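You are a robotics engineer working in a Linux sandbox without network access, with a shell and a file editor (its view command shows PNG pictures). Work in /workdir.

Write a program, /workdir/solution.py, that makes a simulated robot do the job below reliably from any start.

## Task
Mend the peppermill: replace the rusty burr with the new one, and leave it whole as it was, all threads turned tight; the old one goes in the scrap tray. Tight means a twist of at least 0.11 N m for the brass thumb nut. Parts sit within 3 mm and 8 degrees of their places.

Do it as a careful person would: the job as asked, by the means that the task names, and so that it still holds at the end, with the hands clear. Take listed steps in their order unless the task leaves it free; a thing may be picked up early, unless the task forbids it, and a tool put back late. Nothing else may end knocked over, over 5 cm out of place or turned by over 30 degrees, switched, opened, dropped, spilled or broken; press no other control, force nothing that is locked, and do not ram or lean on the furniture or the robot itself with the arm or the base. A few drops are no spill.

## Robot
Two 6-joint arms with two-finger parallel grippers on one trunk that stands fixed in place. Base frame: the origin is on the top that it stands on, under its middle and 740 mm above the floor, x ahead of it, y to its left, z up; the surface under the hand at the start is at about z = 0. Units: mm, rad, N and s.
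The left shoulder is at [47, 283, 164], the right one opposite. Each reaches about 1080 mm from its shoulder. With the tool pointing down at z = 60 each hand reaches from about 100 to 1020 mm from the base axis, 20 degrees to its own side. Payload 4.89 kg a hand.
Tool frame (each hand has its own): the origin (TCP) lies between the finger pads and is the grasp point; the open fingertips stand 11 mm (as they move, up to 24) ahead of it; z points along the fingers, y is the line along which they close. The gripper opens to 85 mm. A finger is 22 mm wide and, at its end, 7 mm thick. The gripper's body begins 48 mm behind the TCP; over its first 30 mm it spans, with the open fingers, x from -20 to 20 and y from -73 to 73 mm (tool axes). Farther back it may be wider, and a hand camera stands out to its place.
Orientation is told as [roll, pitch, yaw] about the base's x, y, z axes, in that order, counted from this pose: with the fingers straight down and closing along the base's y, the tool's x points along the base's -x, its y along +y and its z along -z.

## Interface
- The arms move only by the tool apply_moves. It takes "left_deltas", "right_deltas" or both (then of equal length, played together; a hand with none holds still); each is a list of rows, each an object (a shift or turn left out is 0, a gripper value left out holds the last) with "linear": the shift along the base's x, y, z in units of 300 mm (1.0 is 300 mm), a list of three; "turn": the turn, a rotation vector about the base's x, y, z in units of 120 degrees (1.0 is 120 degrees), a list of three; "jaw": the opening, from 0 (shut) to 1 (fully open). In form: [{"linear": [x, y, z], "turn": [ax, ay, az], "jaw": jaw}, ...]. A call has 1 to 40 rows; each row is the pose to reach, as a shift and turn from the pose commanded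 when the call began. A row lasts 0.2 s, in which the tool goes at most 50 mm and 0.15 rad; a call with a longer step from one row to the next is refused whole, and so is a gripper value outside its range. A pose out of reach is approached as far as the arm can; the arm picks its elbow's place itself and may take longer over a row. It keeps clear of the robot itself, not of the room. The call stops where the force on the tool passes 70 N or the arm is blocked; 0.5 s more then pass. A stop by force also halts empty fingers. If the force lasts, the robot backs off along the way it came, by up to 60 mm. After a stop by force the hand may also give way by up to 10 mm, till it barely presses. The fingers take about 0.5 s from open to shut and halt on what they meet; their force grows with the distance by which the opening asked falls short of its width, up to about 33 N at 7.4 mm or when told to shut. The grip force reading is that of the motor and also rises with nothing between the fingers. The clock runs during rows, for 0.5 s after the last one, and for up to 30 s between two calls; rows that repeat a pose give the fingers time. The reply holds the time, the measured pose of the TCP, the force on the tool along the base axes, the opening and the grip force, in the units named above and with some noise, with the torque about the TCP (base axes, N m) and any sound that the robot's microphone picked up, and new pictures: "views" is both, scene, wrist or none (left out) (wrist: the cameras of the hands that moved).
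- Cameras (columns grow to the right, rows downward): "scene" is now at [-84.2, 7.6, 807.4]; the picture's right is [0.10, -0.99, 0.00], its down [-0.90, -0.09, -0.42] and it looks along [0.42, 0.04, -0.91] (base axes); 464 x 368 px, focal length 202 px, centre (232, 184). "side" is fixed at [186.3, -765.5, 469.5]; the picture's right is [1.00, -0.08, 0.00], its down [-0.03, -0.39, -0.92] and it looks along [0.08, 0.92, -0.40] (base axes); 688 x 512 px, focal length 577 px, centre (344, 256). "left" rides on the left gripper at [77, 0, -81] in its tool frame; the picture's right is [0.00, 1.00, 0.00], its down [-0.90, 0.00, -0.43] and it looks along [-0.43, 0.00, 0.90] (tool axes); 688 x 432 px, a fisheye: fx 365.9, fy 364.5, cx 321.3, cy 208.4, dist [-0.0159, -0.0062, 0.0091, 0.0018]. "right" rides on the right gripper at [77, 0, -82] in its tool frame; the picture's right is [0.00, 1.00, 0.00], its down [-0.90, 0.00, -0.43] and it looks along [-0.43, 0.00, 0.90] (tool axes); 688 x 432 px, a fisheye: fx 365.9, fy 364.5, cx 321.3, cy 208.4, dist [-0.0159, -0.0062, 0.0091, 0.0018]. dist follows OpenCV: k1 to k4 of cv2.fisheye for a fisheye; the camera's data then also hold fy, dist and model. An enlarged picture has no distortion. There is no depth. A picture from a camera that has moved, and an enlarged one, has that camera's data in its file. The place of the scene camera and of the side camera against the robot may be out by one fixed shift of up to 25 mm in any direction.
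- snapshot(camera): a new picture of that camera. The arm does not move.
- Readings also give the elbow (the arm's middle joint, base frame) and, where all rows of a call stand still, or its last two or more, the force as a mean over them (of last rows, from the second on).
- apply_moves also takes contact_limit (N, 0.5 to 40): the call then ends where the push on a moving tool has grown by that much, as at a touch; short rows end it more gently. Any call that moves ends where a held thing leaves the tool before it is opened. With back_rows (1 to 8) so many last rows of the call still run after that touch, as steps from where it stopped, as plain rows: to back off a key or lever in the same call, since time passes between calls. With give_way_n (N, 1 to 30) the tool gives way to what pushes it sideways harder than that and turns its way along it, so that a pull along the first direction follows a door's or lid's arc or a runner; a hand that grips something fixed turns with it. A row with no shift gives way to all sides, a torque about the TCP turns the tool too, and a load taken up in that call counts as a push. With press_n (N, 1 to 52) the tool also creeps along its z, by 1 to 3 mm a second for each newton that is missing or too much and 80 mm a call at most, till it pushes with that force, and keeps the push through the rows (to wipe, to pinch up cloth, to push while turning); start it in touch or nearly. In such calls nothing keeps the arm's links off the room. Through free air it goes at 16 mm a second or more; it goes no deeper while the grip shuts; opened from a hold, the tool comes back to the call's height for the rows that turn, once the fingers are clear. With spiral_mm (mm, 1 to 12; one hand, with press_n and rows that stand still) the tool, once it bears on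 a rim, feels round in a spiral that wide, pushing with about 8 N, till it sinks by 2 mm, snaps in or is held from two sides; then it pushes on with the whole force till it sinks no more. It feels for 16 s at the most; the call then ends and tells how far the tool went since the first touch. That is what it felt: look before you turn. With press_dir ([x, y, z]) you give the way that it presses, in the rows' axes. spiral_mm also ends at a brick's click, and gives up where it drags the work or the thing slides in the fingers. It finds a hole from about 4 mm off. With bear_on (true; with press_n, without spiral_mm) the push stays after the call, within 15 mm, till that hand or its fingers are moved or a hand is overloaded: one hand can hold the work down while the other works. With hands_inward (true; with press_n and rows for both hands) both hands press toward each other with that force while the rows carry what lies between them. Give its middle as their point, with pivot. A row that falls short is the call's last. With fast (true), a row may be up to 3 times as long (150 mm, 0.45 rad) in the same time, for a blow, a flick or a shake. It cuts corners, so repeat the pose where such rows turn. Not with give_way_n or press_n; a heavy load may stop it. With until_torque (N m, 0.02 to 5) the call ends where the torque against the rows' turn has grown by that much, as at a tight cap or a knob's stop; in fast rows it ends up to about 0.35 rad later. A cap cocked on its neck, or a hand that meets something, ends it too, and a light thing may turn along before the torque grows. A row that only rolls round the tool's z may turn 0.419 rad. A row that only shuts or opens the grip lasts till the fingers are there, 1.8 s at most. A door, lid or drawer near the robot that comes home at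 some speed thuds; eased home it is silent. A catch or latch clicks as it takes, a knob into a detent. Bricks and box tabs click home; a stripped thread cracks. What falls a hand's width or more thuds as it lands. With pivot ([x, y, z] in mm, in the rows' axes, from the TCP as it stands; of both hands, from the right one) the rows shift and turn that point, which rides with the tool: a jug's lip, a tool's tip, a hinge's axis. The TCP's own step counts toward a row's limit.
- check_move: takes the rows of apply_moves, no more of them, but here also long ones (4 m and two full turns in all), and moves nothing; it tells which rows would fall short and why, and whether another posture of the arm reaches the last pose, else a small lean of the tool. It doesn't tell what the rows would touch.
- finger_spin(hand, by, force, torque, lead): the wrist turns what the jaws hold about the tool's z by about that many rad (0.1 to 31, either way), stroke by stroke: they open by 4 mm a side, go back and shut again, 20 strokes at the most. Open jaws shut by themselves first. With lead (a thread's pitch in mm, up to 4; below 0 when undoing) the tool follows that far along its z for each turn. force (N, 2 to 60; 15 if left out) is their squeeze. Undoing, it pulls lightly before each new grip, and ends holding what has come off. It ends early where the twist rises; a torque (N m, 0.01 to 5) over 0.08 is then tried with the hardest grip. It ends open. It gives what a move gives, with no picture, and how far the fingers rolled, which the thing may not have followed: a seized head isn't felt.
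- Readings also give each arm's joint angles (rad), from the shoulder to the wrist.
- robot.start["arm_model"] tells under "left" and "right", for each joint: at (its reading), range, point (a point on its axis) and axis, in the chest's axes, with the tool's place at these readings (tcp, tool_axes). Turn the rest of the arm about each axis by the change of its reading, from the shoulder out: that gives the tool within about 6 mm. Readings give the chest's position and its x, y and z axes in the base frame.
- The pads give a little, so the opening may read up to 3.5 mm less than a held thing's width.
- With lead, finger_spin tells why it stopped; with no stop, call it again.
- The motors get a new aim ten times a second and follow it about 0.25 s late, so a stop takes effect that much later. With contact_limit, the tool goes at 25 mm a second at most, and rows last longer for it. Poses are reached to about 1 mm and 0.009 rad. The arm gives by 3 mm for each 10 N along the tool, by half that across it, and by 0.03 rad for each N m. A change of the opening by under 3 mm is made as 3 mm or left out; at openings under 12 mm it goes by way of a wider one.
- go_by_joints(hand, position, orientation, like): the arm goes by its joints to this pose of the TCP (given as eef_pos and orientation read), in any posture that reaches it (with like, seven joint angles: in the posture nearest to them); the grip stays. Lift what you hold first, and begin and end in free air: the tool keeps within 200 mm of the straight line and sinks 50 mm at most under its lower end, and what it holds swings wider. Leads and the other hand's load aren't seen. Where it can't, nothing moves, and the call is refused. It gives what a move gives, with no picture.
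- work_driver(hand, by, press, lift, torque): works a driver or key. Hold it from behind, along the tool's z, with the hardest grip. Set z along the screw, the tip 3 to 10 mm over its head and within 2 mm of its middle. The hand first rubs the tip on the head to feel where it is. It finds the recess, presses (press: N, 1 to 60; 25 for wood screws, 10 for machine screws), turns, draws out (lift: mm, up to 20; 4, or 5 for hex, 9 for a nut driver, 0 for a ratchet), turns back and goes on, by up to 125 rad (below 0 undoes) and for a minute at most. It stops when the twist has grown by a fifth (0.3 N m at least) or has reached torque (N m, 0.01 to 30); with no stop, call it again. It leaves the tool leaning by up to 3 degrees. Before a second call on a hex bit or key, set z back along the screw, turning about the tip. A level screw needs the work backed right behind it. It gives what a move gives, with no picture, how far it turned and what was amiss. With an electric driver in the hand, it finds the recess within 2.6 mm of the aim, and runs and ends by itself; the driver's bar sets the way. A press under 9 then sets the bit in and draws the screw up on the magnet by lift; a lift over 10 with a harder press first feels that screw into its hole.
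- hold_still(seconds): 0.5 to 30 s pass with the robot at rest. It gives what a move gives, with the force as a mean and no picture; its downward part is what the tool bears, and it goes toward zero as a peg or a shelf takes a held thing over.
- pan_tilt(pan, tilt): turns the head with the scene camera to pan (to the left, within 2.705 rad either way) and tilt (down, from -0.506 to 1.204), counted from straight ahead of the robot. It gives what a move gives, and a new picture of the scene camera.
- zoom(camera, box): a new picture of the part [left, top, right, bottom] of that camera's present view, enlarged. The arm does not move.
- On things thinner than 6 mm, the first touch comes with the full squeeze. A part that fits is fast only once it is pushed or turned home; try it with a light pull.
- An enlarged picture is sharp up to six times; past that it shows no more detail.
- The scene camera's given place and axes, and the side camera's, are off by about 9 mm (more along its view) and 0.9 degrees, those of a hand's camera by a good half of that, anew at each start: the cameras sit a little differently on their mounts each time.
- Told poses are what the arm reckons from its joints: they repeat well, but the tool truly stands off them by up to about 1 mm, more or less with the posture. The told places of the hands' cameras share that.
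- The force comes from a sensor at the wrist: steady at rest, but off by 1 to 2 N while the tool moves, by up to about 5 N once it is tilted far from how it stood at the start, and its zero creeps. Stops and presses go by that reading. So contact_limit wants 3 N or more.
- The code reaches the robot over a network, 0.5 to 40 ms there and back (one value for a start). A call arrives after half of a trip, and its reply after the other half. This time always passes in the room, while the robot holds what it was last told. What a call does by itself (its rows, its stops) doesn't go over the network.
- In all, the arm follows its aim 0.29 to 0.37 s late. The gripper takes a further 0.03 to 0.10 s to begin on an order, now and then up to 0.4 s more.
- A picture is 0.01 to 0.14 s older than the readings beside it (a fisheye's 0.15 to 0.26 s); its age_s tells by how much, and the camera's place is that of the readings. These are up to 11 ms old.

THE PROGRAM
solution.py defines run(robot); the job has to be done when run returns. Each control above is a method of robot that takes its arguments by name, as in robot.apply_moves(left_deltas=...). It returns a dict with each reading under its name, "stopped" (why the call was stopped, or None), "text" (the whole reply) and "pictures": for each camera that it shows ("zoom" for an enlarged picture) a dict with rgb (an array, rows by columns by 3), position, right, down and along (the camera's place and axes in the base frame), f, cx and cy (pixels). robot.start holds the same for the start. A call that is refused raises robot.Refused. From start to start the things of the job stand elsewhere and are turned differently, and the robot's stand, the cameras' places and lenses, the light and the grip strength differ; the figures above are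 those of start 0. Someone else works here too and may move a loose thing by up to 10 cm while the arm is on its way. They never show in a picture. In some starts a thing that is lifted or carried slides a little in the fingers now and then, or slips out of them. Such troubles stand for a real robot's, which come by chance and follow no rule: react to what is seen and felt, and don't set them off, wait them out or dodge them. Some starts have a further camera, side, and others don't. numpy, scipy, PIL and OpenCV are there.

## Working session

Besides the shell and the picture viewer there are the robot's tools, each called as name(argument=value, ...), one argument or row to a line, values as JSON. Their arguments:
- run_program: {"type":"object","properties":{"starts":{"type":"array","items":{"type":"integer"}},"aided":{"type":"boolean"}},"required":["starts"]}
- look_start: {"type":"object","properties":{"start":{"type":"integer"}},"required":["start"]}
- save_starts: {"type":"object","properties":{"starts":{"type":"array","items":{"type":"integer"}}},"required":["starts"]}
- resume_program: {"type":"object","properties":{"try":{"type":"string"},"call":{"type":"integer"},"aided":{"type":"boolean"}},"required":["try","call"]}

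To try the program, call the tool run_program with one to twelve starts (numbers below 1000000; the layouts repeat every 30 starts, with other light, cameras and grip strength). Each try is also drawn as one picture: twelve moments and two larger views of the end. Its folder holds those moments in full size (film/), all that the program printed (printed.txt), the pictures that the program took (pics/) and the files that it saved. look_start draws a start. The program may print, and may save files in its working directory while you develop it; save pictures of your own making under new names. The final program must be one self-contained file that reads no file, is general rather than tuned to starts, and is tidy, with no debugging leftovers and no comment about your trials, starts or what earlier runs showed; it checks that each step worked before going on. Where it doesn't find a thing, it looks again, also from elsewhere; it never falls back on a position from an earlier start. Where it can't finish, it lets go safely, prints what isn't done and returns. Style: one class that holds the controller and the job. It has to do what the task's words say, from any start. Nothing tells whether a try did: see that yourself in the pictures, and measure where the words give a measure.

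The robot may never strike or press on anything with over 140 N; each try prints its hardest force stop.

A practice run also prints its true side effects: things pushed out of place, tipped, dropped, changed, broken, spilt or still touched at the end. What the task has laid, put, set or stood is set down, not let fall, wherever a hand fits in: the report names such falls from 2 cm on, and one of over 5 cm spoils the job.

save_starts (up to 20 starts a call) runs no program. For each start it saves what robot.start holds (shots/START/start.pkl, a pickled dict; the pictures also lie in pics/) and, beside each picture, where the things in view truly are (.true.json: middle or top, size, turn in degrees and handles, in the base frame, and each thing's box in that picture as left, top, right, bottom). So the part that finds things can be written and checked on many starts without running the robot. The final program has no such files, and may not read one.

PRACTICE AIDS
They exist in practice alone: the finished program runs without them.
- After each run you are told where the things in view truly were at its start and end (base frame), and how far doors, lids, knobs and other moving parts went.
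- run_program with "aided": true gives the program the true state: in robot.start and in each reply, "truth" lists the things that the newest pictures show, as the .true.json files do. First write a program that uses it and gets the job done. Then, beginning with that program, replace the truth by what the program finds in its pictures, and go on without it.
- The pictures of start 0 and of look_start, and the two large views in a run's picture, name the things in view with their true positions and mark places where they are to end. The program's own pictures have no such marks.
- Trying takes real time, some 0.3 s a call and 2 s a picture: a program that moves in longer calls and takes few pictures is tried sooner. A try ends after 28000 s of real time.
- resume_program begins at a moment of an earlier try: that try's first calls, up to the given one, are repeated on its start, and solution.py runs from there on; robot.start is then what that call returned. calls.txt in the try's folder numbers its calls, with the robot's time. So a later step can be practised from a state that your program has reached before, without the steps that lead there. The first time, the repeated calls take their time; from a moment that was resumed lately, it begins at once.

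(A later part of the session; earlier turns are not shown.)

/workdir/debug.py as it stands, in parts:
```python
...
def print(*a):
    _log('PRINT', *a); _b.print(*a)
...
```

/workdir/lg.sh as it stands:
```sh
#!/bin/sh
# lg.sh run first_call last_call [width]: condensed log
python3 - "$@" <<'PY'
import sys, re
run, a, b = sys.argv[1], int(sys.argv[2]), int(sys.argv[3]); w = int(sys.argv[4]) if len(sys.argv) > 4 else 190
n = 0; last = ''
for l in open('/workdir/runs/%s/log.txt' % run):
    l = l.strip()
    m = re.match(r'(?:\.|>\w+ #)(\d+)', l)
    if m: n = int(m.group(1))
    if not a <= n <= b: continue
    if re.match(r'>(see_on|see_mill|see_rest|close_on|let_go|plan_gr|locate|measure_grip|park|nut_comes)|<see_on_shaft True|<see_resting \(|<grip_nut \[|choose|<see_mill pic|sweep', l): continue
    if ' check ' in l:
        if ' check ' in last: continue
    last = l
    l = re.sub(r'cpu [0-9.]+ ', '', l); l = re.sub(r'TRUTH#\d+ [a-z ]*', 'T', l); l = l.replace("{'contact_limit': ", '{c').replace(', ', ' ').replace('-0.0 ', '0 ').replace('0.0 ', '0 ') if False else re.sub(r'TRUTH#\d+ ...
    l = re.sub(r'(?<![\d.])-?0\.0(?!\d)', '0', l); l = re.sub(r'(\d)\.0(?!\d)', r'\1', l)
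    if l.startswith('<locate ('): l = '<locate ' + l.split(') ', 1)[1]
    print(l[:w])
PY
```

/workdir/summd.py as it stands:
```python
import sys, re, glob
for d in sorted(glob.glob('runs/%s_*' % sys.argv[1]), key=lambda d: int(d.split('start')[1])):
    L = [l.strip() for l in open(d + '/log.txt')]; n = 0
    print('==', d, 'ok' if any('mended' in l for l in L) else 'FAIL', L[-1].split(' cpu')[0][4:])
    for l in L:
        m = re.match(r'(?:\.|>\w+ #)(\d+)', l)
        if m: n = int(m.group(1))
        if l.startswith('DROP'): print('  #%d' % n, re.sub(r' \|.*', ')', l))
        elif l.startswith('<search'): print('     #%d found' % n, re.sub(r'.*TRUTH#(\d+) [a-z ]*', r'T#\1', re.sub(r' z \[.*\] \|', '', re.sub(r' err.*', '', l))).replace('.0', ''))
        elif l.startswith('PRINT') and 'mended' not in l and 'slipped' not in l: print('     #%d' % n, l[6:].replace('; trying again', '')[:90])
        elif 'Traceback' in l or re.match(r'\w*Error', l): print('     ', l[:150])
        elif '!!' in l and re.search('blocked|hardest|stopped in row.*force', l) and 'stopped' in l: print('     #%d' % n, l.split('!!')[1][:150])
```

```bash
cd /workdir && python3 summd.py 055 | cut -c1-170 | uniq -f1 | head -120
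```

```text
== runs/055_start132 ok calls 468 clock 821.8
  #157 DROP rusty burr tilt (325.9 290.6 280.0)
     #166 found T#168[324, 290] yaw -104 tilt 0 est (325.1 290.3 4 | 74.5 -0 -0)
  #256 DROP crank plain (362.7 118.4 219.8)
     #265 found T#267[290, 195] yaw -73 tilt 90 est (296.7 229.7 9.9 | 107.2 -0 -90)
     #301 found T#303[212, 120] yaw -31 tilt 0 est (187.1 136.1 0 | 148.9 0 -0)
     #308 the crank is not where it was
     #320 found T#322[259, 175] yaw -3 tilt 0 est (229.1 177.3 0 | 176.5 -0 0)
== runs/055_start133 FAIL calls 2903 clock 580.7
  #84 DROP thumb nut plain (232.6 -51.1 219.7)
     #93 found T#95[145, 424] yaw 92 tilt 90 est (284.6 72 13.7 | 144.1 81.3 -172.1)
     #108 the fingers missed the thumb nut
     #153 found T#155[145, 424] yaw 92 tilt 90 est (134.4 424.7 12.6 | -177.2 89.4 -180)
     #320 the hand cannot get at the thumb nut
     #344 found T#346[145, 424] yaw 92 tilt 90 est (134.6 424.4 12.7 | -177.5 89.3 -180)
     #511 the hand cannot get at the thumb nut
     #535 found T#537[145, 424] yaw 92 tilt 90 est (134.5 424.2 12.5 | -176.1 89.9 -180)
     #702 the hand cannot get at the thumb nut
     #728 found T#730[145, 424] yaw 92 tilt 90 est (134.9 424.5 12.4 | 1.6 89.5 -0)
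     #903 the hand cannot get at the thumb nut
     #927 found T#929[145, 424] yaw 92 tilt 90 est (134.9 423.4 12.4 | 0.6 89.6 -0)
     #1106 the hand cannot get at the thumb nut
     #1130 found T#1132[145, 424] yaw 92 tilt 90 est (134.5 424.3 12.6 | -177 89.6 -180)
     #1297 the hand cannot get at the thumb nut
     #1323 found T#1325[145, 424] yaw 92 tilt 90 est (134.9 424.8 12.4 | 0.9 89.7 -0)
     #1502 the hand cannot get at the thumb nut
     #1526 found T#1528[145, 424] yaw 92 tilt 90 est (134.9 425 12.4 | 1.3 89.6 -0)
     #1705 the hand cannot get at the thumb nut
     #1729 found T#1731[145, 424] yaw 92 tilt 90 est (134.5 424.3 12.6 | -177 89.6 179.9)
     #1896 the hand cannot get at the thumb nut
     #1920 found T#1922[145, 424] yaw 92 tilt 90 est (134.9 425 12.4 | 0.9 89.7 -0)
     #2099 the hand cannot get at the thumb nut
     #2123 found T#2125[145, 424] yaw 92 tilt 90 est (134.8 424.7 12.4 | 0.6 89.7 -0)
     #2302 the hand cannot get at the thumb nut
     #2326 found T#2328[145, 424] yaw 92 tilt 90 est (134.9 425 12.4 | 1.4 89.6 -0)
     #2505 the hand cannot get at the thumb nut
     #2531 found T#2533[145, 424] yaw 92 tilt 90 est (134.8 424.7 12.5 | 0.3 89.8 -0.1)
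     #2710 the hand cannot get at the thumb nut
     #2734 found T#2736[145, 424] yaw 92 tilt 90 est (134.5 424.3 12.5 | -176.6 89.8 -180)
     #2901 the hand cannot get at the thumb nut
     #2901 Stopped: the thumb nut could not be brought to its place. Not done: take off the thumb nut
== runs/055_start134 ok calls 704 clock 1174.3
     #103 found T#105[219, -65] yaw -147 tilt 0 est (219.8 -64.6 0 | 55.4 0 0)
  #138 DROP hopper plain (399.4 190.2 219.9)
     #147 found T#149[376, 141] yaw -124 tilt 0 est (376.6 140.5 -0.2 | 55.7 0 -0)
     #164 found T#164[341, 38] yaw -124 tilt 0 est (341.4 38.2 63.7 | 55.9 -0.7 -0.1)
  #241 DROP hopper plain (331.0 81.3 219.7)
     #260 found T#262[407, 152] yaw -179 tilt 83 est (410.4 176.5 25.2 | -96.8 82.7 0)
     #295 found T#297[504, -369] yaw 117 tilt 0 est (504.2 -369.2 -0.1 | 117.3 0 -0)
     #346 found T#348[449, -412] yaw 126 tilt 83 est (468.8 -397.9 25.7 | -142.2 83.9 0)
     #372 found T#374[440, -420] yaw 126 tilt 85 est (459.5 -405.1 26.1 | -142.8 85 -0)
     #413 found T#415[481, -360] yaw 67 tilt 0 est (480.6 -360.7 -0.2 | -110.4 0 -0)
     #441 found T#443[465, -299] yaw 89 tilt 0 est (465.5 -299.6 -0.1 | -91.2 0 0)
     #466 found T#468[465, -300] yaw 89 tilt 0 est (464.8 -299.9 -0.3 | 88.9 0 -0)
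  #519 DROP crank plain (327.6 100.7 220.1)
     #528 found T#530[200, 175] yaw -70 tilt 90 est (204.4 209.7 9.8 | 110.7 0 -90)
     #563 found T#565[478, -362] yaw -100 tilt 0 est (484.1 -331.6 -0.1 | 79.8 -0 -0)
== runs/055_start135 ok calls 820 clock 1557.6
  #105 DROP crank plain (328.0 -81.0 220.4)
     #114 found T#116[299, -127] yaw 93 tilt 164 est (300.8 -161.2 15.2 | -86.7 15.6 180)
     #152 found T#154[510, -327] yaw 173 tilt 90 est (539.6 -345.3 10 | -5.9 0 -90.4)
     #171 the fingers missed the crank
     #181 found T#183[583, -337] yaw 173 tilt 90 est (611.9 -355.2 10 | -6.3 0 -90.5)
     #216 found T#218[454, -342] yaw -105 tilt 0 est (461.5 -312.4 0.1 | 75.5 -0 -0)
  #231 DROP hopper plain (269.5 -150.7 220.4)
     #464 found T#466[201, -254] yaw -96 tilt 29 est (204.5 -266.1 12.9 | 105.9 29.1 -2.4)
  #486 DROP rusty burr plain (221.3 285.1 220.1)
     #495 found T#497[237, 271] yaw -93 tilt 0 est (236.4 270.6 4 | 103.1 0 0)
     #697 the thumb nut is not where it was
     #711 found T#713[160, -129] yaw -142 tilt 0 est (159.9 -129.2 0 | 72.8 0 0)
== runs/055_start136 ok calls 497 clock 812.2
  #131 DROP hopper tilt (190.0 119.6 219.7)
     #140 found T#142[226, 74] yaw -51 tilt 0 est (226.4 73.7 0 | 129.3 -0 -0)
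  #157 DROP rusty burr plain (340.8 219.4 219.2)
     #174 found T#176[299, 243] yaw -168 tilt 90 est (302.4 229.9 19.7 | -77.8 89.8 179.8)
  #296 DROP thumb nut plain (330.4 60.6 220.3)
     #305 found T#307[371, 87] yaw -161 tilt 180 est (370.9 88.1 19 | -51.1 -0.2 -180)
     #347 found T#349[420, -418] yaw 69 tilt 90 est (429.3 -422 12.5 | 158.6 89.9 -0.4)
     #382 found T#384[420, -420] yaw 112 tilt 0 est (419.8 -419.5 0 | 159.4 -0 0)
== runs/055_start138 FAIL calls 573 clock 1305.8
  #86 DROP thumb nut tilt (310.5 -209.8 220.3)
     #95 found T#97[301, -195] yaw -146 tilt 90 est (306.4 -202.7 12.4 | 124.3 89.8 -0)
     #130 found T#132[197, -103] yaw -21 tilt 0 est (197.6 -102.6 -0 | -136.2 -0 -0)
  #147 DROP crank plain (255.0 5.4 219.9)
     #156 found T#158[325, 62] yaw -115 tilt 164 est (338.9 92 15.2 | 65.2 16.1 -180)
     #191 found T#193[430, 171] yaw -109 tilt 164 est (440.3 203.3 15.1 | 72 15.9 180)
     #242 found T#244[257, -119] yaw -94 tilt 90 est (244.1 -87.1 9.7 | 86.1 0 89.7)
     #278 found T#280[417, 171] yaw -146 tilt 0 est (443 188.9 -0.1 | 33.9 -0 0)
  #297 DROP hopper plain (392.4 -146.3 221.0)
     #569 found <search RAISED RuntimeError('the hopper was not found')
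     #569 Stopped: the hopper was not found. Not done: take off the hopper, scrap the rusty burr, fi
== runs/055_start139 ok calls 539 clock 799.8
  #86 DROP thumb nut plain (230.2 -69.6 219.9)
     #95 found T#97[232, -80] yaw 8 tilt 90 est (231.1 -70.2 12.5 | -83.1 89.9 -0.2)
     #135 found T#137[420, -400] yaw -168 tilt 0 est (420.3 -400.3 0 | 162.6 -0 0)
  #173 DROP hopper tilt (159.1 -120.0 100.2)
     #183 found T#185[163, -126] yaw -66 tilt 83 est (176.6 -146.7 25 | 121 83 0)
     #223 found T#225[250, -159] yaw 99 tilt 0 est (249.8 -158.7 0 | -80.9 -0 0)
== runs/055_start141 ok calls 633 clock 1093.5
  #151 DROP rusty burr plain (266.9 332.3 220.0)
     #160 found T#162[225, 365] yaw -174 tilt 180 est (225.4 365.5 31.1 | -77.2 0.6 -180)
  #177 DROP new burr plain (229.3 -57.3 220.0)
     #186 found T#188[243, -165] yaw -22 tilt 0 est (243.3 -164.2 0 | 116.2 0 -0)
  #247 DROP hopper plain (197.8 82.9 219.8)
     #286 found T#247[122, -145] yaw -36 tilt 180 est (121.5 -145.4 49.9 | -37 0.5 179.8)
     #321 found T#323[471, -227] yaw 114 tilt 83 est (495.4 -219.9 25.2 | -162.1 82.8 -0)
     #355 found T#357[461, -210] yaw 141 tilt 0 est (461.1 -209.2 -0 | 139.7 0 -0)
     #420 found T#422[378, 207] yaw -48 tilt 90 est (346.8 219.5 9.7 | 132.3 0 89.8)
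     #456 found T#458[453, -209] yaw 53 tilt 90 est (447.2 -242.2 10.2 | -128.3 0 90.7)
     #486 found T#488[456, -227] yaw 5 tilt 0 est (425.8 -229.6 0 | -174.6 -0 -0)
```

```bash
cd /workdir && python3 slips.py 055 | cut -c1-170
```

```text
055_start132 157 rusty burr hand [326, 291, 280] mill [395, 34] | [325, 290, 262] tilt 0 -> [324, 290, 18] tilt 0
055_start132 256 crank hand [363, 118, 220] mill [395, 33] | [277, 138, 55] tilt 0 -> [290, 195, 11] tilt 90
055_start133 84 thumb nut hand [233, -51, 220] mill [285, -1] | [274, -11, 203] tilt 0 -> [145, 424, 12] tilt 90
055_start134 93 thumb nut hand [250, -90, 41] mill [341, 38] | [250, -90, 59] tilt 0 -> [219, -65, 10] tilt 0
055_start134 138 hopper hand [399, 190, 220] mill [341, 38] | [341, 38, 164] tilt 0 -> [376, 141, 24] tilt 0
055_start134 159 rusty burr hand [341, 38, 127] mill [341, 38] | [341, 38, 79] tilt 0 -> [341, 38, 79] tilt 0
055_start134 241 hopper hand [331, 81, 220] mill [340, 39] | [377, 140, 64] tilt 0 -> [407, 152, 29] tilt 83
055_start134 317 hopper hand [482, -298, 281] mill [340, 39] | [504, -369, 64] tilt 0 -> [449, -412, 29] tilt 83
055_start134 361 hopper hand [439, -422, 83] mill [340, 39] | [449, -412, 28] tilt 83 -> [440, -420, 28] tilt 85
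055_start134 432 hopper hand [456, -267, 280] mill [340, 39] | [480, -361, 64] tilt 0 -> [465, -299, 24] tilt 0
055_start134 456 hopper hand [466, -299, 76] mill [340, 39] | [465, -299, 24] tilt 0 -> [465, -300, 24] tilt 0
055_start134 519 crank hand [328, 101, 220] mill [340, 39] | [208, 118, 55] tilt 0 -> [200, 175, 11] tilt 90
055_start135 105 crank hand [328, -81, 220] mill [227, 40] | [217, 10, 203] tilt 4 -> [299, -127, 8] tilt 164
055_start135 231 hopper hand [270, -151, 220] mill [227, 40] | [227, 39, 164] tilt 0 -> [201, -254, 34] tilt 29
055_start135 486 rusty burr hand [221, 285, 220] mill [227, 40] | [243, 263, 262] tilt 0 -> [237, 271, 18] tilt 0
055_start136 131 hopper hand [190, 120, 220] mill [279, -9] | [189, 119, 202] tilt 1 -> [226, 74, 24] tilt 0
055_start136 157 rusty burr hand [341, 219, 219] mill [279, -9] | [367, 193, 261] tilt 0 -> [299, 243, 19] tilt 90
055_start136 296 thumb nut hand [330, 61, 220] mill [279, -8] | [399, 89, 50] tilt 0 -> [371, 87, 10] tilt 180
055_start138 86 thumb nut hand [310, -210, 220] mill [393, -78] | [310, -210, 203] tilt 0 -> [301, -195, 13] tilt 90
055_start138 147 crank hand [255, 5, 220] mill [393, -78] | [377, -105, 203] tilt 5 -> [325, 62, 8] tilt 164
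055_start138 297 hopper hand [392, -146, 221] mill [393, -78] | [393, -79, 163] tilt 0 -> [393, -79, 89] tilt 0
055_start139 86 thumb nut hand [230, -70, 220] mill [152, 67] | [199, -16, 203] tilt 0 -> [232, -80, 13] tilt 90
055_start139 173 hopper hand [159, -120, 100] mill [152, 67] | [168, -134, 93] tilt 68 -> [163, -126, 29] tilt 83
055_start141 151 rusty burr hand [267, 332, 220] mill [236, 93] | [289, 310, 261] tilt 0 -> [225, 365, 18] tilt 180
055_start141 177 new burr hand [229, -57, 220] mill [236, 93] | [252, -244, 58] tilt 0 -> [243, -165, 14] tilt 0
055_start141 247 hopper hand [198, 83, 220] mill [236, 93] | [191, -69, 64] tilt 0 -> None
055_start141 410 crank hand [348, 206, 61] mill [236, 93] | [373, 187, 15] tilt 0 -> [378, 207, 11] tilt 90
055_start141 476 crank hand [497, -208, 86] mill [236, 93] | [464, -209, 182] tilt 5 -> [456, -227, 15] tilt 0
```

```bash
cd /workdir && ./lg.sh 055_start133 85 108 190 | grep -v "^match" | head -20; ./lg.sh 055_start133 85 95 190 | grep "^match" | sort -t' ' -k2,2 -s | awk '{print $2, $NF}' | tr '\n' ' '; echo; ./lg.sh 055_start135 232 466 150 | grep -v "^match\|^\.\|<scan F" | head -90
```

```text
.85 t146  [232.8 -51 219.8] [-0.002 -0.002 2.365] F [-0.4 -0.6 -0.2] Mz 0.01 gap 85.3
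>scan #85 thumb nut [232.62 -51.01] 170
is_part thumb nut True q 0.81 col 0.00 rg 0.12 bg -0.03 g -0.66
.93 t160 {c6} [312.6 56.8 120.1] [0.002 0.004 0.839] F [0.1 -0.3 0.4] Mz 0.01 gap 85.3
is_part thumb nut True q 0.75 col 0.00 rg 0.12 bg -0.06 g -0.66
<scan True cpu 7.3
<search None T[145 424] yaw 92 tilt 90 z [-3 27] | est (284.6 72 13.7 | 144.1 81.3 -172.1) err [139.6 -352]
>pick #95 thumb nut
.96 t166  [312.5 56.8 120.1] [0.002 0.004 0.839] F [0 -0.4 0.4] Mz 0.01 gap 42
<plan_grasp (-4.4 7.6 38.2 | 120 28.6 0) cpu 1.8
.100 t178 {c6} [295.9 71.6 63.8] [0.005 0.501 1.323] F [-0.6 -0.4 1.2] Mz 0.09 gap 42
is_part thumb nut False q 0.13 col 0.00 rg 0.01 bg -0.05 g -0.34
<locate T[145 424] yaw 92 tilt 90 z [-3 27] | est (284.6 72 13.7 | 144.1 81.3 -172.1) err [139.6 -352]
.104 t182 {c6} [295.8 71.4 37.3] [0.005 0.503 1.323] F [-0.4 -0.9 1.3] Mz 0.07 gap 42
is_part thumb nut False q 0.12 col 0.00 rg 0.00 bg 0.00 g -0.45
<locate T[145 424] yaw 92 tilt 90 z [-3 27] | est (284.6 72 13.7 | 144.1 81.3 -172.1) err [139.6 -352]
.107 t184  [295.9 71.4 37.4] [0.005 0.501 1.325] F [-1.4 -0.9 1.1] Mz 0.14 gap 0
.108 t186  [295.9 71.4 37.4] [0.005 0.501 1.326] F [-1.1 -0.6 1.2] Mz 0.12 gap 42
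<close_on RAISED InterruptedError('the fingers missed the thumb nut')
<pick RAISED InterruptedError('the fingers missed the thumb nut')
pic#90 0.000] pic#90 0.431] pic#90 0.125] pic#90 0.000] pic#90 0.000] pic#90 0.000] pic#90 0.025] pic#90 0.100] pic#90 0.000] pic#90 0.175] pic#90 0.000] pic#90 0.000] pic#90 0.150] pic#90 0.000] pic#90 0.125] pic#90 0.076] pic#90 0.000] pic#90 0.175] pic#90 0.100] pic#90 0.000] pic#90 0.906] pic#90 0.906] pic#90 0.906] pic#95 0.717] pic#95 0.150] pic#95 0.431] pic#95 0.044] pic#95 0.034] pic#95 0.033] pic#95 0.150] pic#95 0.031] pic#95 0.191] pic#95 0.111] pic#95 0.027] pic#95 0.114] pic#95 0.100] pic#95 0.085] pic#95 0.225] pic#95 0.110] pic#95 0.050] pic#95 0.075] pic#95 0.150] pic#95 0.000] pic#95 0.026] pic#95 0.852] pic#95 0.852] pic#95 0.852] 
>scan #232 hopper [269.43 -150.42] 170
is_part hopper False q 0.34 col 0.25 rg 0.16 bg -0.15 g -0.53
is_part hopper True q 0.51 col 0.50 rg 0.07 bg -1.10 g -0.11
is_part hopper False q 0.27 col 0.12 rg 0.15 bg -0.08 g -0.34
is_part hopper False q 0.34 col 0.04 rg 0.15 bg -0.10 g -0.27
>changed_spots #249
<changed_spots [[184 -224] [204 -268] [152 -128] [440 -328] ..] cpu 0.2
>scan #258 hopper [184 -224] 35
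is_part hopper False q 0.31 col 0.62 rg 0.02 bg -1.03 g -0.25
is_part hopper False q 0.21 col 0.19 rg -0.08 bg -0.19 g -0.45
is_part hopper False q 0.26 col 0.42 rg -0.02 bg -0.76 g -0.52
is_part hopper False q 0.24 col 0.29 rg 0.06 bg -0.82 g -0.18
>scan #269 hopper [204 -268] 35
is_part hopper True q 0.47 col 1.00 rg 0.09 bg -1.14 g -0.05
is_part hopper False q 0.27 col 0.25 rg -0.02 bg -0.33 g -0.55
is_part hopper False q 0.27 col 0.08 rg -0.23 bg 0.33 g -0.37
is_part hopper False q 0.24 col 0.15 rg -0.36 bg 0.40 g -0.24
>scan #286 hopper [152 -128] 35
is_part hopper False q 0.11 col 0.08 rg -0.02 bg 0.01 g 0.23
is_part hopper False q 0.10 col 0.06 rg -0.02 bg -0.01 g 0.14
is_part hopper False q 0.13 col 0.15 rg -0.03 bg 0.02 g 0.19
is_part hopper False q 0.11 col 0.21 rg -0.01 bg -0.00 g 0.09
>scan #297 hopper [440 -328] 35
is_part hopper False q 0.25 col 0.00 rg 0.01 bg -0.03 g 0.12
is_part hopper False q 0.15 col 0.00 rg 0.01 bg -0.03 g 0.16
is_part hopper False q 0.11 col 0.00 rg -0.04 bg 0.06 g 0.35
is_part hopper False q 0.17 col 0.00 rg -0.03 bg 0.03 g 0.35
>scan #308 hopper [160 -184] 35
is_part hopper False q 0.12 col 0.19 rg -0.00 bg -0.03 g 0.17
is_part hopper False q 0.12 col 0.19 rg 0.01 bg -0.00 g 0.13
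is_part hopper False q 0.15 col 0.25 rg 0.02 bg -0.03 g 0.02
is_part hopper False q 0.11 col 0.25 rg 0.01 bg -0.04 g 0.06
>scan #319 hopper [208 76] 35
is_part hopper False q 0.45 col 0.06 rg 0.29 bg -0.18 g -0.68
is_part hopper False q 0.19 col 0.00 rg -0.01 bg 0.03 g -0.15
is_part hopper False q 0.44 col 0.04 rg 0.16 bg -0.09 g -0.41
is_part hopper False q 0.36 col 0.04 rg 0.17 bg -0.08 g -0.66
>scan #330 hopper [228 -20] 35
is_part hopper False q 0.43 col 0.02 rg 0.18 bg -0.05 g -0.54
is_part hopper False q 0.56 col 0.04 rg 0.13 bg -0.03 g -0.46
is_part hopper False q 0.21 col 0.00 rg -0.04 bg 0.02 g 0.25
is_part hopper False q 0.42 col 0.02 rg 0.18 bg -0.04 g -0.48
>scan #341 hopper [232 -232] 35
is_part hopper True q 0.45 col 1.00 rg 0.07 bg -1.08 g -0.07
is_part hopper False q 0.28 col 0.17 rg -0.02 bg -0.32 g -0.52
is_part hopper False q 0.29 col 0.08 rg -0.37 bg 0.41 g -0.22
is_part hopper False q 0.35 col 1.00 rg 0.07 bg -1.12 g -0.06
>scan #358 hopper [190 -110] 170 0.550
is_part hopper False q 0.42 col 0.96 rg 0.07 bg -1.10 g -0.20
is_part hopper False q 0.33 col 0.25 rg 0.16 bg -0.10 g -0.57
is_part hopper False q 0.22 col 0.12 rg -0.09 bg -0.12 g -0.42
is_part hopper False q 0.21 col 0.19 rg -0.39 bg 0.34 g -0.31
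>scan #369 hopper [390 -110] 170 0.550
is_part hopper False q 0.29 col 0.29 rg 0.14 bg -0.01 g -0.59
is_part hopper False q 0.28 col 0.04 rg 0.01 bg -0.02 g -0.55
is_part hopper False q 0.25 col 0.06 rg 0.17 bg -0.06 g -0.34
is_part hopper False q 0.14 col 0.00 rg 0.08 bg -0.06 g -0.20
>scan #380 hopper [190 -330] 170 0.550
is_part hopper False q 0.22 col 0.00 rg -0.22 bg 0.18 g 0.03
is_part hopper False q 0.22 col 0.00 rg -0.20 bg 0.26 g -0.74
is_part hopper False q 0.23 col 0.00 rg -0.21 bg 0.26 g -0.35
is_part hopper False q 0.17 col 0.00 rg -0.37 bg 0.43 g -0.19
>scan #391 hopper [390 -330] 170 0.550
is_part hopper False q 0.27 col 0.00 rg 0.02 bg -0.04 g 0.10
is_part hopper False q 0.35 col 0.00 rg -0.50 bg 0.49 g -0.48
is_part hopper False q 0.34 col 0.00 rg -0.50 bg 0.49 g -0.31
is_part hopper False q 0.14 col 0.00 rg -0.02 bg 0.00 g 0.22
>scan #402 hopper [190 110] 170 0.550
is_part hopper False q 0.47 col 0.04 rg 0.08 bg -0.02 g -0.29
is_part hopper False q 0.41 col 0.04 rg 0.17 bg -0.08 g -0.49
is_part hopper False q 0.21 col 0.00 rg 0.86 bg -0.03 g -0.79
is_part hopper False q 0.15 col 0.08 rg -0.05 bg 0.06 g 0.24
>scan #413 hopper [390 110] 170 0.550
is_part hopper False q 0.71 col 0.00 rg 0.13 bg -0.04 g -0.35
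is_part hopper False q 0.31 col 0.00 rg 1.01 bg -0.33 g -1.09
is_part hopper False q 0.23 col 0.00 rg -0.20 bg 0.24 g 0.43
is_part hopper False q 0.29 col 0.00 rg -0.01 bg 0.15 g -1.01
>scan #424 hopper [190 330] 170 0.550
is_part hopper False q 0.22 col 0.00 rg -0.12 bg 0.18 g -0.42
is_part hopper False q 0.21 col 0.00 rg -0.15 bg 0.19 g -0.50
is_part hopper False q 0.19 col 0.00 rg -0.14 bg 0.19 g -0.17
is_part hopper False q 0.21 col 0.00 rg -0.14 bg 0.19 g -0.26
>scan #435 hopper [390 330] 170 0.550
is_part hopper False q 0.35 col 0.00 rg 1.13 bg -0.16 g -1.06
is_part hopper False q 0.38 col 0.00 rg -0.02 bg -0.02 g -0.04
is_part hopper False q 0.25 col 0.00 rg 1.09 bg -0.36 g -1.09
is_part hopper False q 0.35 col 0.00 rg 1.19 bg -0.31 g -1.13
>scan #446 hopper [190 -110] 170 0
is_part hopper True q 0.42 col 0.96 rg 0.07 bg -1.06 g -0.01
is_part hopper False q 0.34 col 0.79 rg 0.10 bg -1.32 g -0.15
```

```bash
cd /workdir && python3 - <<'E'
import lzma,pickle
out=pickle.loads(lzma.decompress(open('runs/055_start134/rec.pkl','rb').read()))
last=None
for i,(n,k,r) in enumerate(out):
    for t in r.get('truth') or []:
        if 'leaflet' in t['name'] and t['centre']!=last: last=t['centre']; print(i,n,last,r.get('right_eef_pos'))
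E
```

```text
0 start [556.0, -15.0, 133.0] [533.6, -173.9, 298.0]
241 apply_moves [561.0, -17.0, 133.0] [331.0, 81.3, 219.7]
```

```bash
cd /workdir && wc -l main.py && sed -n 1,420p main.py
```

```text
1399 main.py
"""Mend the peppermill with the right arm and its wrist camera.

Things are found by fitting their outlines to pictures. Poses are 4x4 matrices in the base frame
(mm, rad). A part's origin is the middle of its foot; the crank's arm points along its -x. The hand's
frame is the base frame's when the fingers point down: z runs to the wrist, the camera is at -x.

A setback that another attempt may cure raises InterruptedError; RuntimeError ends the job.
"""
import cv2
import numpy as np
from numpy.linalg import inv, norm
from scipy.spatial.transform import Rotation

MILL, NUT, CRANK, HOPPER = "mill body", "thumb nut", "crank", "hopper"
OLD_BURR, NEW_BURR = "rusty burr", "new burr"
SCRAP, SPARES, LEAFLET = "scrap tray", "spares tray", "leaflet"

# Per part: width in the jaws, height, foot's height on the mill, fingertips' height above the foot.
WIDTH = {NUT: 24.5, CRANK: 20, HOPPER: 58, OLD_BURR: 31, NEW_BURR: 31}
HEIGHT = {NUT: 19, CRANK: 30, HOPPER: 48, OLD_BURR: 27, NEW_BURR: 27}
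SEAT = {NUT: 127, CRANK: 115, HOPPER: 65, OLD_BURR: 65, NEW_BURR: 65}
TIPS_ABOVE_FOOT = {NUT: 3.2, CRANK: 3.2, HOPPER: 18, OLD_BURR: 6.5, NEW_BURR: 5}
# Where a fallen part is pinched, and the pitches and rolls at which a part may come to rest.
PINCH = {NUT: (0, 0, 13), CRANK: (-60, 0, 25), HOPPER: (0, 0, 30), OLD_BURR: (0, 0, 13), NEW_BURR: (0, 0, 13)}
HUB = 0, 0, 6
BURR_RESTS = (0, 0), (1.57, 0), (2.15, 0), (np.pi, 0)
CRANK_RESTS = (0, 0), (-0.1, 1.22), (-0.1, -1.22), (0, 1.57), (0, -1.57), (0.2, 2.2), (0.2, -2.2), (0.27, np.pi)
RESTS = {NUT: ((0, 0), (1.57, 0), (np.pi, 0)), HOPPER: ((0, 0), (1.45, 0), (np.pi, 0)),
         CRANK: CRANK_RESTS, OLD_BURR: BURR_RESTS, NEW_BURR: BURR_RESTS}
RING_TOP, STUD_TOP, NUT_LOOSE, PITCH = 70.5, 137, 133, 1.0
TRAY_FLOOR = {SCRAP: 4, SPARES: 5}
TRAY_RIM = {SCRAP: 22, SPARES: 12}
TIGHT_AIM, TIGHT_ENOUGH = 0.22, 0.15  # N m; the job asks for 0.11

ARM_AXIS, WRIST_OFFSET, LEANING_REACH = np.array([60.0, -420.0]), 127, 800
WRIST_BEHIND_TCP, WRIST_LINK, WRIST_RADIUS = 242, 100, 55
ROBOT_FEET = (((60, -420), 210), ((60, 380), 180), ((0, 0), 110))  # places, and radii out of reach
TABLE_MIDDLE = np.array([330, 0])
LEFT_REST, LEFT_TURN = np.array([620, 290, 890]), np.array([0, -1.5, 0])
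TIPS = 23.8  # how far the fingertips reach beyond the TCP at most
CARRY, SURVEY = 220, 400
STROKE = 5.7
JIGGLE = np.repeat([(1.5, 0, 1), (-1.5, 0, 1), (0, 0, 1), (0, 1.5, 1), (0, -1.5, 1), (0, 0, 1), (0, 0, 4)], 2, axis=0)
LEANS = 0, 0.2, 0.35, 0.5, -0.2, -0.35
TWELFTHS = np.array([0, -1, 1, -2, 2, -3, 3, -4, 4, -5, 5, 6]) * np.pi / 6
BETWEEN_FLUTES = TWELFTHS - np.pi / 12  # a burr has twelve, and twists if it is gripped on a ridge

# An outline point counts always, or only as the silhouette of a top or a bottom face.
ALWAYS, TOP, BOTTOM = 0, -1, 1


def frame(x=0.0, y=0.0, z=0.0, yaw=0.0, pitch=0.0, roll=0.0):
    """A pose, or an array of them if the arguments are arrays."""
    values = np.stack(np.broadcast_arrays(x, y, z, yaw, pitch, roll), -1).astype(float)
    flat = values.reshape(-1, 6)
    poses = np.tile(np.eye(4), (len(flat), 1, 1))
    poses[:, :3, :3] = Rotation.from_euler("ZYX", flat[:, 3:]).as_matrix()
    poses[:, :3, 3] = flat[:, :3]
    return poses.reshape(values.shape[:-1] + (4, 4))


def place(pose, points):
    return points @ np.swapaxes(pose[..., :3, :3], -1, -2) + pose[..., None, :3, 3]


def raised(pose, by):
    return frame(z=by) @ pose


def at_height(pose, z):
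    return raised(pose, z - pose[2, 3])


def heading(pose):
    return np.arctan2(-pose[0, 1], pose[1, 1])


def is_upright(pose):
    return pose[2, 2] > 0.8


def is_capsized(pose):
    return pose[2, 2] < -0.8


def has_heading(name, pose):
    """Whether it shows which way a part in this pose is turned."""
    return name == CRANK or (not is_capsized(pose) and (name == HOPPER or not is_upright(pose)))


def wrap(angle):
    return (angle + np.pi) % (2 * np.pi) - np.pi


def facing(pose, other):
    """The pose, turned by half a turn if that brings its heading nearer to the other's."""
    return pose @ frame(yaw=np.pi * (np.cos(heading(pose) - heading(other)) < 0))


def span(reach, step):
    count = round(reach / step)
    return np.arange(-count, count + 1) * step


def grid(*axes):
    return np.stack(np.meshgrid(*axes, indexing="ij"), -1).reshape(-1, len(axes))


def neutral_yaw(pose):
    """The hand's yaw at this place when the wrist is in the middle of its range."""
    dx, dy = pose[:2, 3] - ARM_AXIS
    return np.arctan2(dy, dx) - np.arcsin(min(1, WRIST_OFFSET / np.hypot(dx, dy)))


def wrist_joints(hand):
    """The middles of the wrist's three housings at this pose of the hand."""
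    last = hand @ frame(z=WRIST_BEHIND_TCP)
    left = frame(yaw=neutral_yaw(last))[:3, 1]
    back = np.cross(hand[:3, 2], left)
    middle = last[:3, 3] + WRIST_LINK * back / norm(back)
    return [last[:3, 3], middle, middle - WRIST_OFFSET * left]


def path(start, goal, step=40):
    """Poses from start to goal, turning the way that the wrist allows."""
    ends = []
    for pose in (start, goal):
        yaw, pitch, roll = Rotation.from_matrix(pose[:3, :3]).as_euler("ZYX")
        middle = neutral_yaw(pose)
        ends.append(np.r_[pose[:3, 3], middle + wrap(yaw - middle), pitch, roll])
    change = ends[1] - ends[0]
    count = int(np.ceil(max(norm(change[:3]) / step, abs(change[3:]).sum() / 0.13, 1)))
    return frame(*np.linspace(*ends, count + 1)[1:].T)


def row(shift, turn):
    return {"linear": list(np.divide(shift, 300)), "turn": list(np.divide(turn, np.radians(120)))}


def circle(radius, z, count, kind=ALWAYS, x=0):
    """Outline points, each a place, a tangent and a kind."""
    angle = (np.arange(count) + 0.5) * 2 * np.pi / count
    c, s, ones = np.cos(angle), np.sin(angle), np.ones(count)
    return np.c_[x + radius * c, radius * s, z * ones, -s, c, 0 * ones, kind * ones]


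def line(start, end, count, kind=ALWAYS):
    along = np.subtract(end, start)
    points = start + np.outer((np.arange(count) + 0.5) / count, along)
    return np.c_[points, np.tile([*along / norm(along), kind], (count, 1))]


def strip(x0, x1, half, z, count, kind=ALWAYS):
    return np.r_[line((x0, -half, z), (x1, -half, z), count, kind),
                 line((x1, half, z), (x0, half, z), count, kind)]


def square(half, z, count, kind=ALWAYS):
    return np.r_[strip(-half, half, half, z, count, kind),
                 line((half, -half, z), (half, half, z), count, kind),
                 line((-half, half, z), (-half, -half, z), count, kind)]


def box(x0, x1, y0, y1, z0, z1):
    return "box", x0, x1, y0, y1, z0, z1


def block(half, z0, z1):
    return box(-half, half, -half, half, z0, z1)


def cone(r0, r1, z0, z1, x=0):
    return "cone", r0, r1, x, 0, z0, z1


def tray(name):
    rim = TRAY_RIM[name]
    return [box(-55, -50, -65, 65, 0, rim), box(50, 55, -65, 65, 0, rim),
            box(-55, 55, -65, -60, 0, rim), box(-55, 55, 60, 65, 0, rim)]


def fingers(gap):
    half = gap / 2
    return [box(-11, 11, half, half + 8, -TIPS, 14), box(-11, 11, -half - 8, -half, -TIPS, 14),
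            box(-17, 17, half + 2, half + 30, 10, 48), box(-17, 17, -half - 30, -half - 2, 10, 48)]


def within(points, solids, margin):
    """Which points lie in the solids, these grown by the margin."""
    x, y, z = np.moveaxis(points, -1, 0)
    hit = np.zeros(x.shape, bool)
    for kind, a, b, c, d, z0, z1 in solids:
        if kind == "box":
            across = [np.maximum(a - x, x - b), np.maximum(c - y, y - d)]
        else:
            across = [np.hypot(x - c, y - d) - a - (b - a) * np.clip((z - z0) / (z1 - z0), 0, 1)]
        beyond = np.array(across + [np.maximum(z0 - z, z - z1)])
        hit |= (norm(np.maximum(beyond, 0), axis=0) if margin > 0 else beyond.max(0)) < margin
    return hit


def flanks(solids, eye):
    """The lines along which a view from the side grazes the solids."""
    lines = []
    for kind, a, b, c, d, z0, z1 in solids:
        if kind == "box":
            ends = [((x, y, z0), (x, y, z1)) for x in (a, b) for y in (c, d)]
        else:
            dx, dy = eye[0] - c, eye[1] - d
            sides = np.arctan2(dy, dx) + np.array([-1, 1]) * np.arccos(min(a / np.hypot(dx, dy), 1))
            ends = [place(frame(c, d, 0, side), np.array([[a, 0, z0], [b, 0, z1]])) for side in sides]
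        lines += [line(start, end, int(z1 - z0) // 2 + 2) for start, end in ends]
    return np.vstack(lines)


def fill(boxes):
    """Points spread through the boxes, a finger's thickness or so apart."""
    return np.vstack([grid(*(np.linspace(low, high, int((high - low) / 12) + 2)
                             for low, high in zip(solid[1::2], solid[2::2]))) for solid in boxes])


def sample(image, pixels):
    flat = pixels.reshape(-1, 2).astype(np.float32)
    rows = np.resize(flat, (len(flat) // 1024 + 1, 1024, 2))
    values = cv2.remap(image, rows, None, cv2.INTER_LINEAR, borderMode=cv2.BORDER_REPLICATE)
    return values.reshape(-1, *image.shape[2:])[:len(flat)].reshape(pixels.shape[:-1] + image.shape[2:])


BURR_OUTLINE = np.r_[circle(5.22, 27, 32), circle(8.99, 27, 40), circle(15.2, 0, 36, BOTTOM)]
OUTLINE = {
    MILL: np.r_[square(43, 63.6, 20, TOP), square(43.25, 62.4, 20, BOTTOM), square(49.8, 8.2, 14, TOP),
                square(50.3, 0.5, 14, BOTTOM), circle(26.6, RING_TOP, 48), circle(31.1, RING_TOP, 48, TOP)],
    HOPPER: np.r_[circle(28.86, 48, 64), circle(26.28, 48, 64), circle(25.5, 0, 36, BOTTOM),
                  strip(11, 25, 4.1, 47.1, 10), strip(-25, -11, 4.1, 47.1, 10),
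                  circle(5.6, 47.9, 16), circle(9.57, 47.9, 24, TOP)],
    NUT: np.r_[circle(7.97, 19, 40), circle(12.58, 15.14, 48), circle(12.35, 0, 48, BOTTOM)],
    CRANK: np.r_[square(9.82, 12, 10, TOP), square(9.71, 0.2, 10, BOTTOM), square(3.73, 12, 5),
                 strip(-56, -12, 6, 9.6, 20, TOP), strip(-56, -12, 6, 6.5, 20, BOTTOM),
                 circle(10.84, 27.76, 36, TOP, -60.1), circle(10.95, 16.45, 36, BOTTOM, -60.1)],
    OLD_BURR: BURR_OUTLINE,
    NEW_BURR: BURR_OUTLINE,
    LEAFLET: np.r_[line((0, -210, 1), (0, 210, 1), 40), line((0, 210, 1), (138, 210, 264), 30),
                   line((0, -210, 1), (138, -210, 264), 30)],
}
FALLEN_BURR = np.r_[circle(5.22, 27, 20), circle(8.99, 27, 30), circle(15.3, 0, 40), circle(5.25, 0, 24),
                    circle(15.9, 17, 16, TOP)]
FALLEN_OUTLINE = {
    NUT: np.r_[circle(7.97, 19, 24), circle(12.58, 15.14, 30, TOP), circle(12.45, 0, 40), circle(3.7, 0, 24)],
    HOPPER: np.r_[circle(28.7, 47.6, 48), circle(26.28, 48, 30), circle(25.6, 0.9, 48), circle(17.3, 0, 48)],
    CRANK: np.r_[square(9.82, 12, 8, TOP), square(9.71, 0.2, 8, BOTTOM), square(3.73, 0, 4),
                 strip(-56, -12, 5.5, 10.6, 20, TOP), strip(-56, -12, 5.5, 5.3, 20, BOTTOM),
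                 circle(4.5, 0.3, 12, x=-60), circle(9.5, 29.8, 20, TOP, -60)],
    OLD_BURR: FALLEN_BURR,
    NEW_BURR: FALLEN_BURR,
}
BURR_SOLIDS = [cone(15.85, 15.85, 0, 17), cone(15.85, 9.1, 17, 27)]
SOLIDS = {
    MILL: [block(50, 0, 8), block(38, 8, 62), block(43, 61.5, 64), cone(5, 5, 64, 127), cone(3, 3, 127, STUD_TOP)],
    HOPPER: [cone(25.8, 25.8, 0, 22), cone(25.8, 29, 22, 32.5), cone(29, 29, 32.5, 47.4)],
    NUT: [cone(12.6, 12.6, 0, 15), cone(12.6, 8, 15, 19)],
    CRANK: [block(10, 0, 12), box(-68, -10, -6, 6, 6.3, 10),
            cone(11, 11, 15.8, 28.2, -60), cone(4.5, 4.5, 0.3, 6, -60)],
    OLD_BURR: BURR_SOLIDS,
    NEW_BURR: BURR_SOLIDS,
    SCRAP: tray(SCRAP),
    SPARES: tray(SPARES),
    LEAFLET: [box(max(z / 2 - 2, 0), 400, -210, 210, z, z + 38) for z in range(0, 265, 38)],
}
GRIPPER_BODY = [box(-20, 20, -73, 73, 48, 78), box(-45, 45, -45, 45, 78, 190), box(-100, -45, -30, 30, 60, 110)]

# Points that show a part's colour when it stands and when it has fallen.
FACE = {NUT: circle(4, 19, 12), HOPPER: circle(27.6, 48, 24), CRANK: line((-40, 0, 9.6), (-16, 0, 9.6), 12),
        OLD_BURR: circle(7.1, 27, 12), NEW_BURR: circle(7.1, 27, 12)}
CORE = {NUT: circle(8, 3, 12), HOPPER: np.r_[circle(23.5, 4, 24), circle(26, 44, 24)],
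        CRANK: line((-40, 0, 8), (-16, 0, 8), 12), OLD_BURR: circle(9, 3, 12), NEW_BURR: circle(9, 3, 12)}
# The bounds of a thing's red and blue, as log ratios to its green, less those of the table.
BRASS = (-0.15, 0.45), (-3, -0.35)
COLOUR = {NUT: BRASS, HOPPER: BRASS, CRANK: ((-0.5, 0.05), (0, 0.7)),
          OLD_BURR: ((0.08, 0.6), (-0.5, 0.15)), NEW_BURR: ((-0.4, 0.05), (-0.05, 0.5)),
          SCRAP: ((0.65, 3), (-1, 0.5)), SPARES: ((-1, -0.32), (0.28, 1))}


def showing(name, pose, eye, blockers=()):
    """The points of a thing's outline that show from the eye, past its own and the blockers' solids."""
    outline, local_eye = OUTLINE[name], place(inv(pose), eye)[0]
    if not is_upright(pose):
        outline = np.r_[FALLEN_OUTLINE[name], flanks(SOLIDS[name], local_eye)]
    sight = (local_eye - outline[:, :3]) / norm(local_eye - outline[:, :3], axis=1, keepdims=True)
    outward = sight[:, 0] * outline[:, 4] - sight[:, 1] * outline[:, 3]
    keep = (outward * np.sign(sight[:, 2]) * outline[:, 6] >= 0) & (abs((sight * outline[:, 3:6]).sum(1)) < 0.85)
    rays = place(pose, outline[keep, None, :3] + sight[keep, None] * np.arange(1, 170, 1.5)[:, None])
    hidden = np.zeros(len(rays), bool)
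    for where, solids in [(pose, SOLIDS[name]), *blockers]:
        hidden |= within(place(inv(where), rays), solids, -0.7).any(1)
    return outline[keep][~hidden]


def bounds(name, pose):
    """The lowest and the highest corner of the box round a part."""
    points = place(pose, FALLEN_OUTLINE[name][:, :3])
    return points.min(0), points.max(0)


def lying(name, turn):
    """The pose of a part, turned so, that lies on the floor with its middle over the origin."""
    low, high = bounds(name, turn)
    return frame(*-(low + high)[:2] / 2, -low[2]) @ turn


def ways_to_lie(name, yaw):
    poses = []
    for pitch, roll in RESTS[name]:
        rest = frame(yaw=yaw, pitch=pitch, roll=roll)
        count = (48 if name == CRANK else 18) if has_heading(name, rest) else 1
        poses += [turn @ lying(name, rest) for turn in frame(yaw=np.arange(count) * 2 * np.pi / count)]
    return poses


def footing(name, pose):
    """A level frame on the floor under the place where a part is to be pinched."""
    if is_upright(pose):
        return frame(*pose[:3, 3], heading(pose))
    x, y, _ = place(pose, np.array(HUB if name == CRANK and is_capsized(pose) else PINCH[name]))[0]
    yaw = heading(pose) if is_capsized(pose) else np.arctan2(pose[1, 2], pose[0, 2])
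    return frame(x, y, bounds(name, pose)[0][2], yaw)


def righting(name, grip):
    """The lean of the hand that brings a part in this grip nearer to upright; a crank is tipped over its knob."""
    if name == CRANK and grip[2, 2] < -0.55 and norm(grip[:2, 3]) < 25 and abs(grip[0, 0]) > 0.7:
        return frame(pitch=1.35 if grip[0, 0] < 0 else -1.1)
    if abs(grip[1, 2]) > 0.4:
        return frame()
    return frame(pitch=np.clip(-np.arctan2(grip[0, 2], grip[2, 2]), -0.5, 1.0))


class MillMender:
    def __init__(self, robot):
        self.robot = robot
        self.state = robot.start
        self.aim = self.hand
        self.lens = self.view(robot.start["pictures"]["right"])
        self.camera_on_hand = inv(self.hand) @ self.lens["camera"]
        self.mount = np.eye(4)
        self.table_colour = None
        self.overview = []
        self.things = {}
        self.lost = {}
        self.shunned = list(ROBOT_FEET)
        self.held = None
        self.grip = None
        self.held_width = None

    # The arm

    @property
    def hand(self):
        return frame(*self.state["right_eef_pos"], *self.state["right_orientation"][::-1])

    @property
    def gap(self):
        return self.state["right_finger_gap"]

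    def rows(self, poses):
        turns = Rotation.from_matrix(poses[:, :3, :3] @ self.aim[:3, :3].T).as_rotvec()
        for before, turn in zip(turns, turns[1:]):
            if norm(turn - before) > np.pi:
                turn -= 2 * np.pi * turn / norm(turn)
        return [row((pose - self.aim)[:3, 3], turn) for pose, turn in zip(poses, turns)]

    def command(self, rows, goal, **options):
        """Plays the rows, and tells whether they were stopped or fell short of the goal."""
        self.state = self.robot.apply_moves(right_deltas=rows, **options)
        stopped, error = self.state["stopped"] or "", self.hand - goal
        ended_early = bool(stopped) or norm(error[:3, 3]) > 5 or norm(error[:3, :3]) > 0.08
        self.aim = self.hand if ended_early or "press_n" in options else goal
        self.check_grip("left the tool" in stopped)
        return ended_early

    def rest(self):
        self.state = self.robot.hold_still(seconds=0.6)
        self.check_grip(False)

    def check_grip(self, gone):
        if self.held and (gone or self.gap < 0.6 * self.held_width):
            name, self.held = self.held, None
            self.lost[name] = self.hand @ self.grip
            raise InterruptedError(f"the {name} slipped out of the fingers")

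    def follow(self, poses, **options):
        for first in range(0, len(poses), 22):
            part = poses[first:first + 22]
            if self.command(self.rows(part), part[-1], **options):
                return True
        return False

    def approach(self, *goals, step=40):
        """Goes through free air by way of the goals, as far as the arm can; tells whether it got there."""
        legs = zip((self.aim,) + goals, goals)
        return not self.follow(np.concatenate([path(start, goal, step) for start, goal in legs]))

    def move(self, *goals, step=40):
        if not self.approach(*goals, step=step):
            raise InterruptedError("the arm did not get where it was sent")

    def feel(self, goal, step=3, force=4):
        """Goes slowly, and tells whether a touch ended the move."""
        return self.follow(path(self.aim, goal, step), contact_limit=force)

    def lower(self, goal):
        """Goes down slowly where nothing should be in the way, and backs off if something is."""
        start = self.aim
        if self.feel(goal, step=8, force=6):
            self.move(start, step=20)
            raise InterruptedError("the hand was stopped on its way down")

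    def rise(self):
        """Lifts the empty hand; where the robot itself is in the way, edges toward the middle of the table."""
        for _ in range(5):
            if self.aim[2, 3] > CARRY - 25 or self.approach(at_height(self.aim, CARRY)):
```

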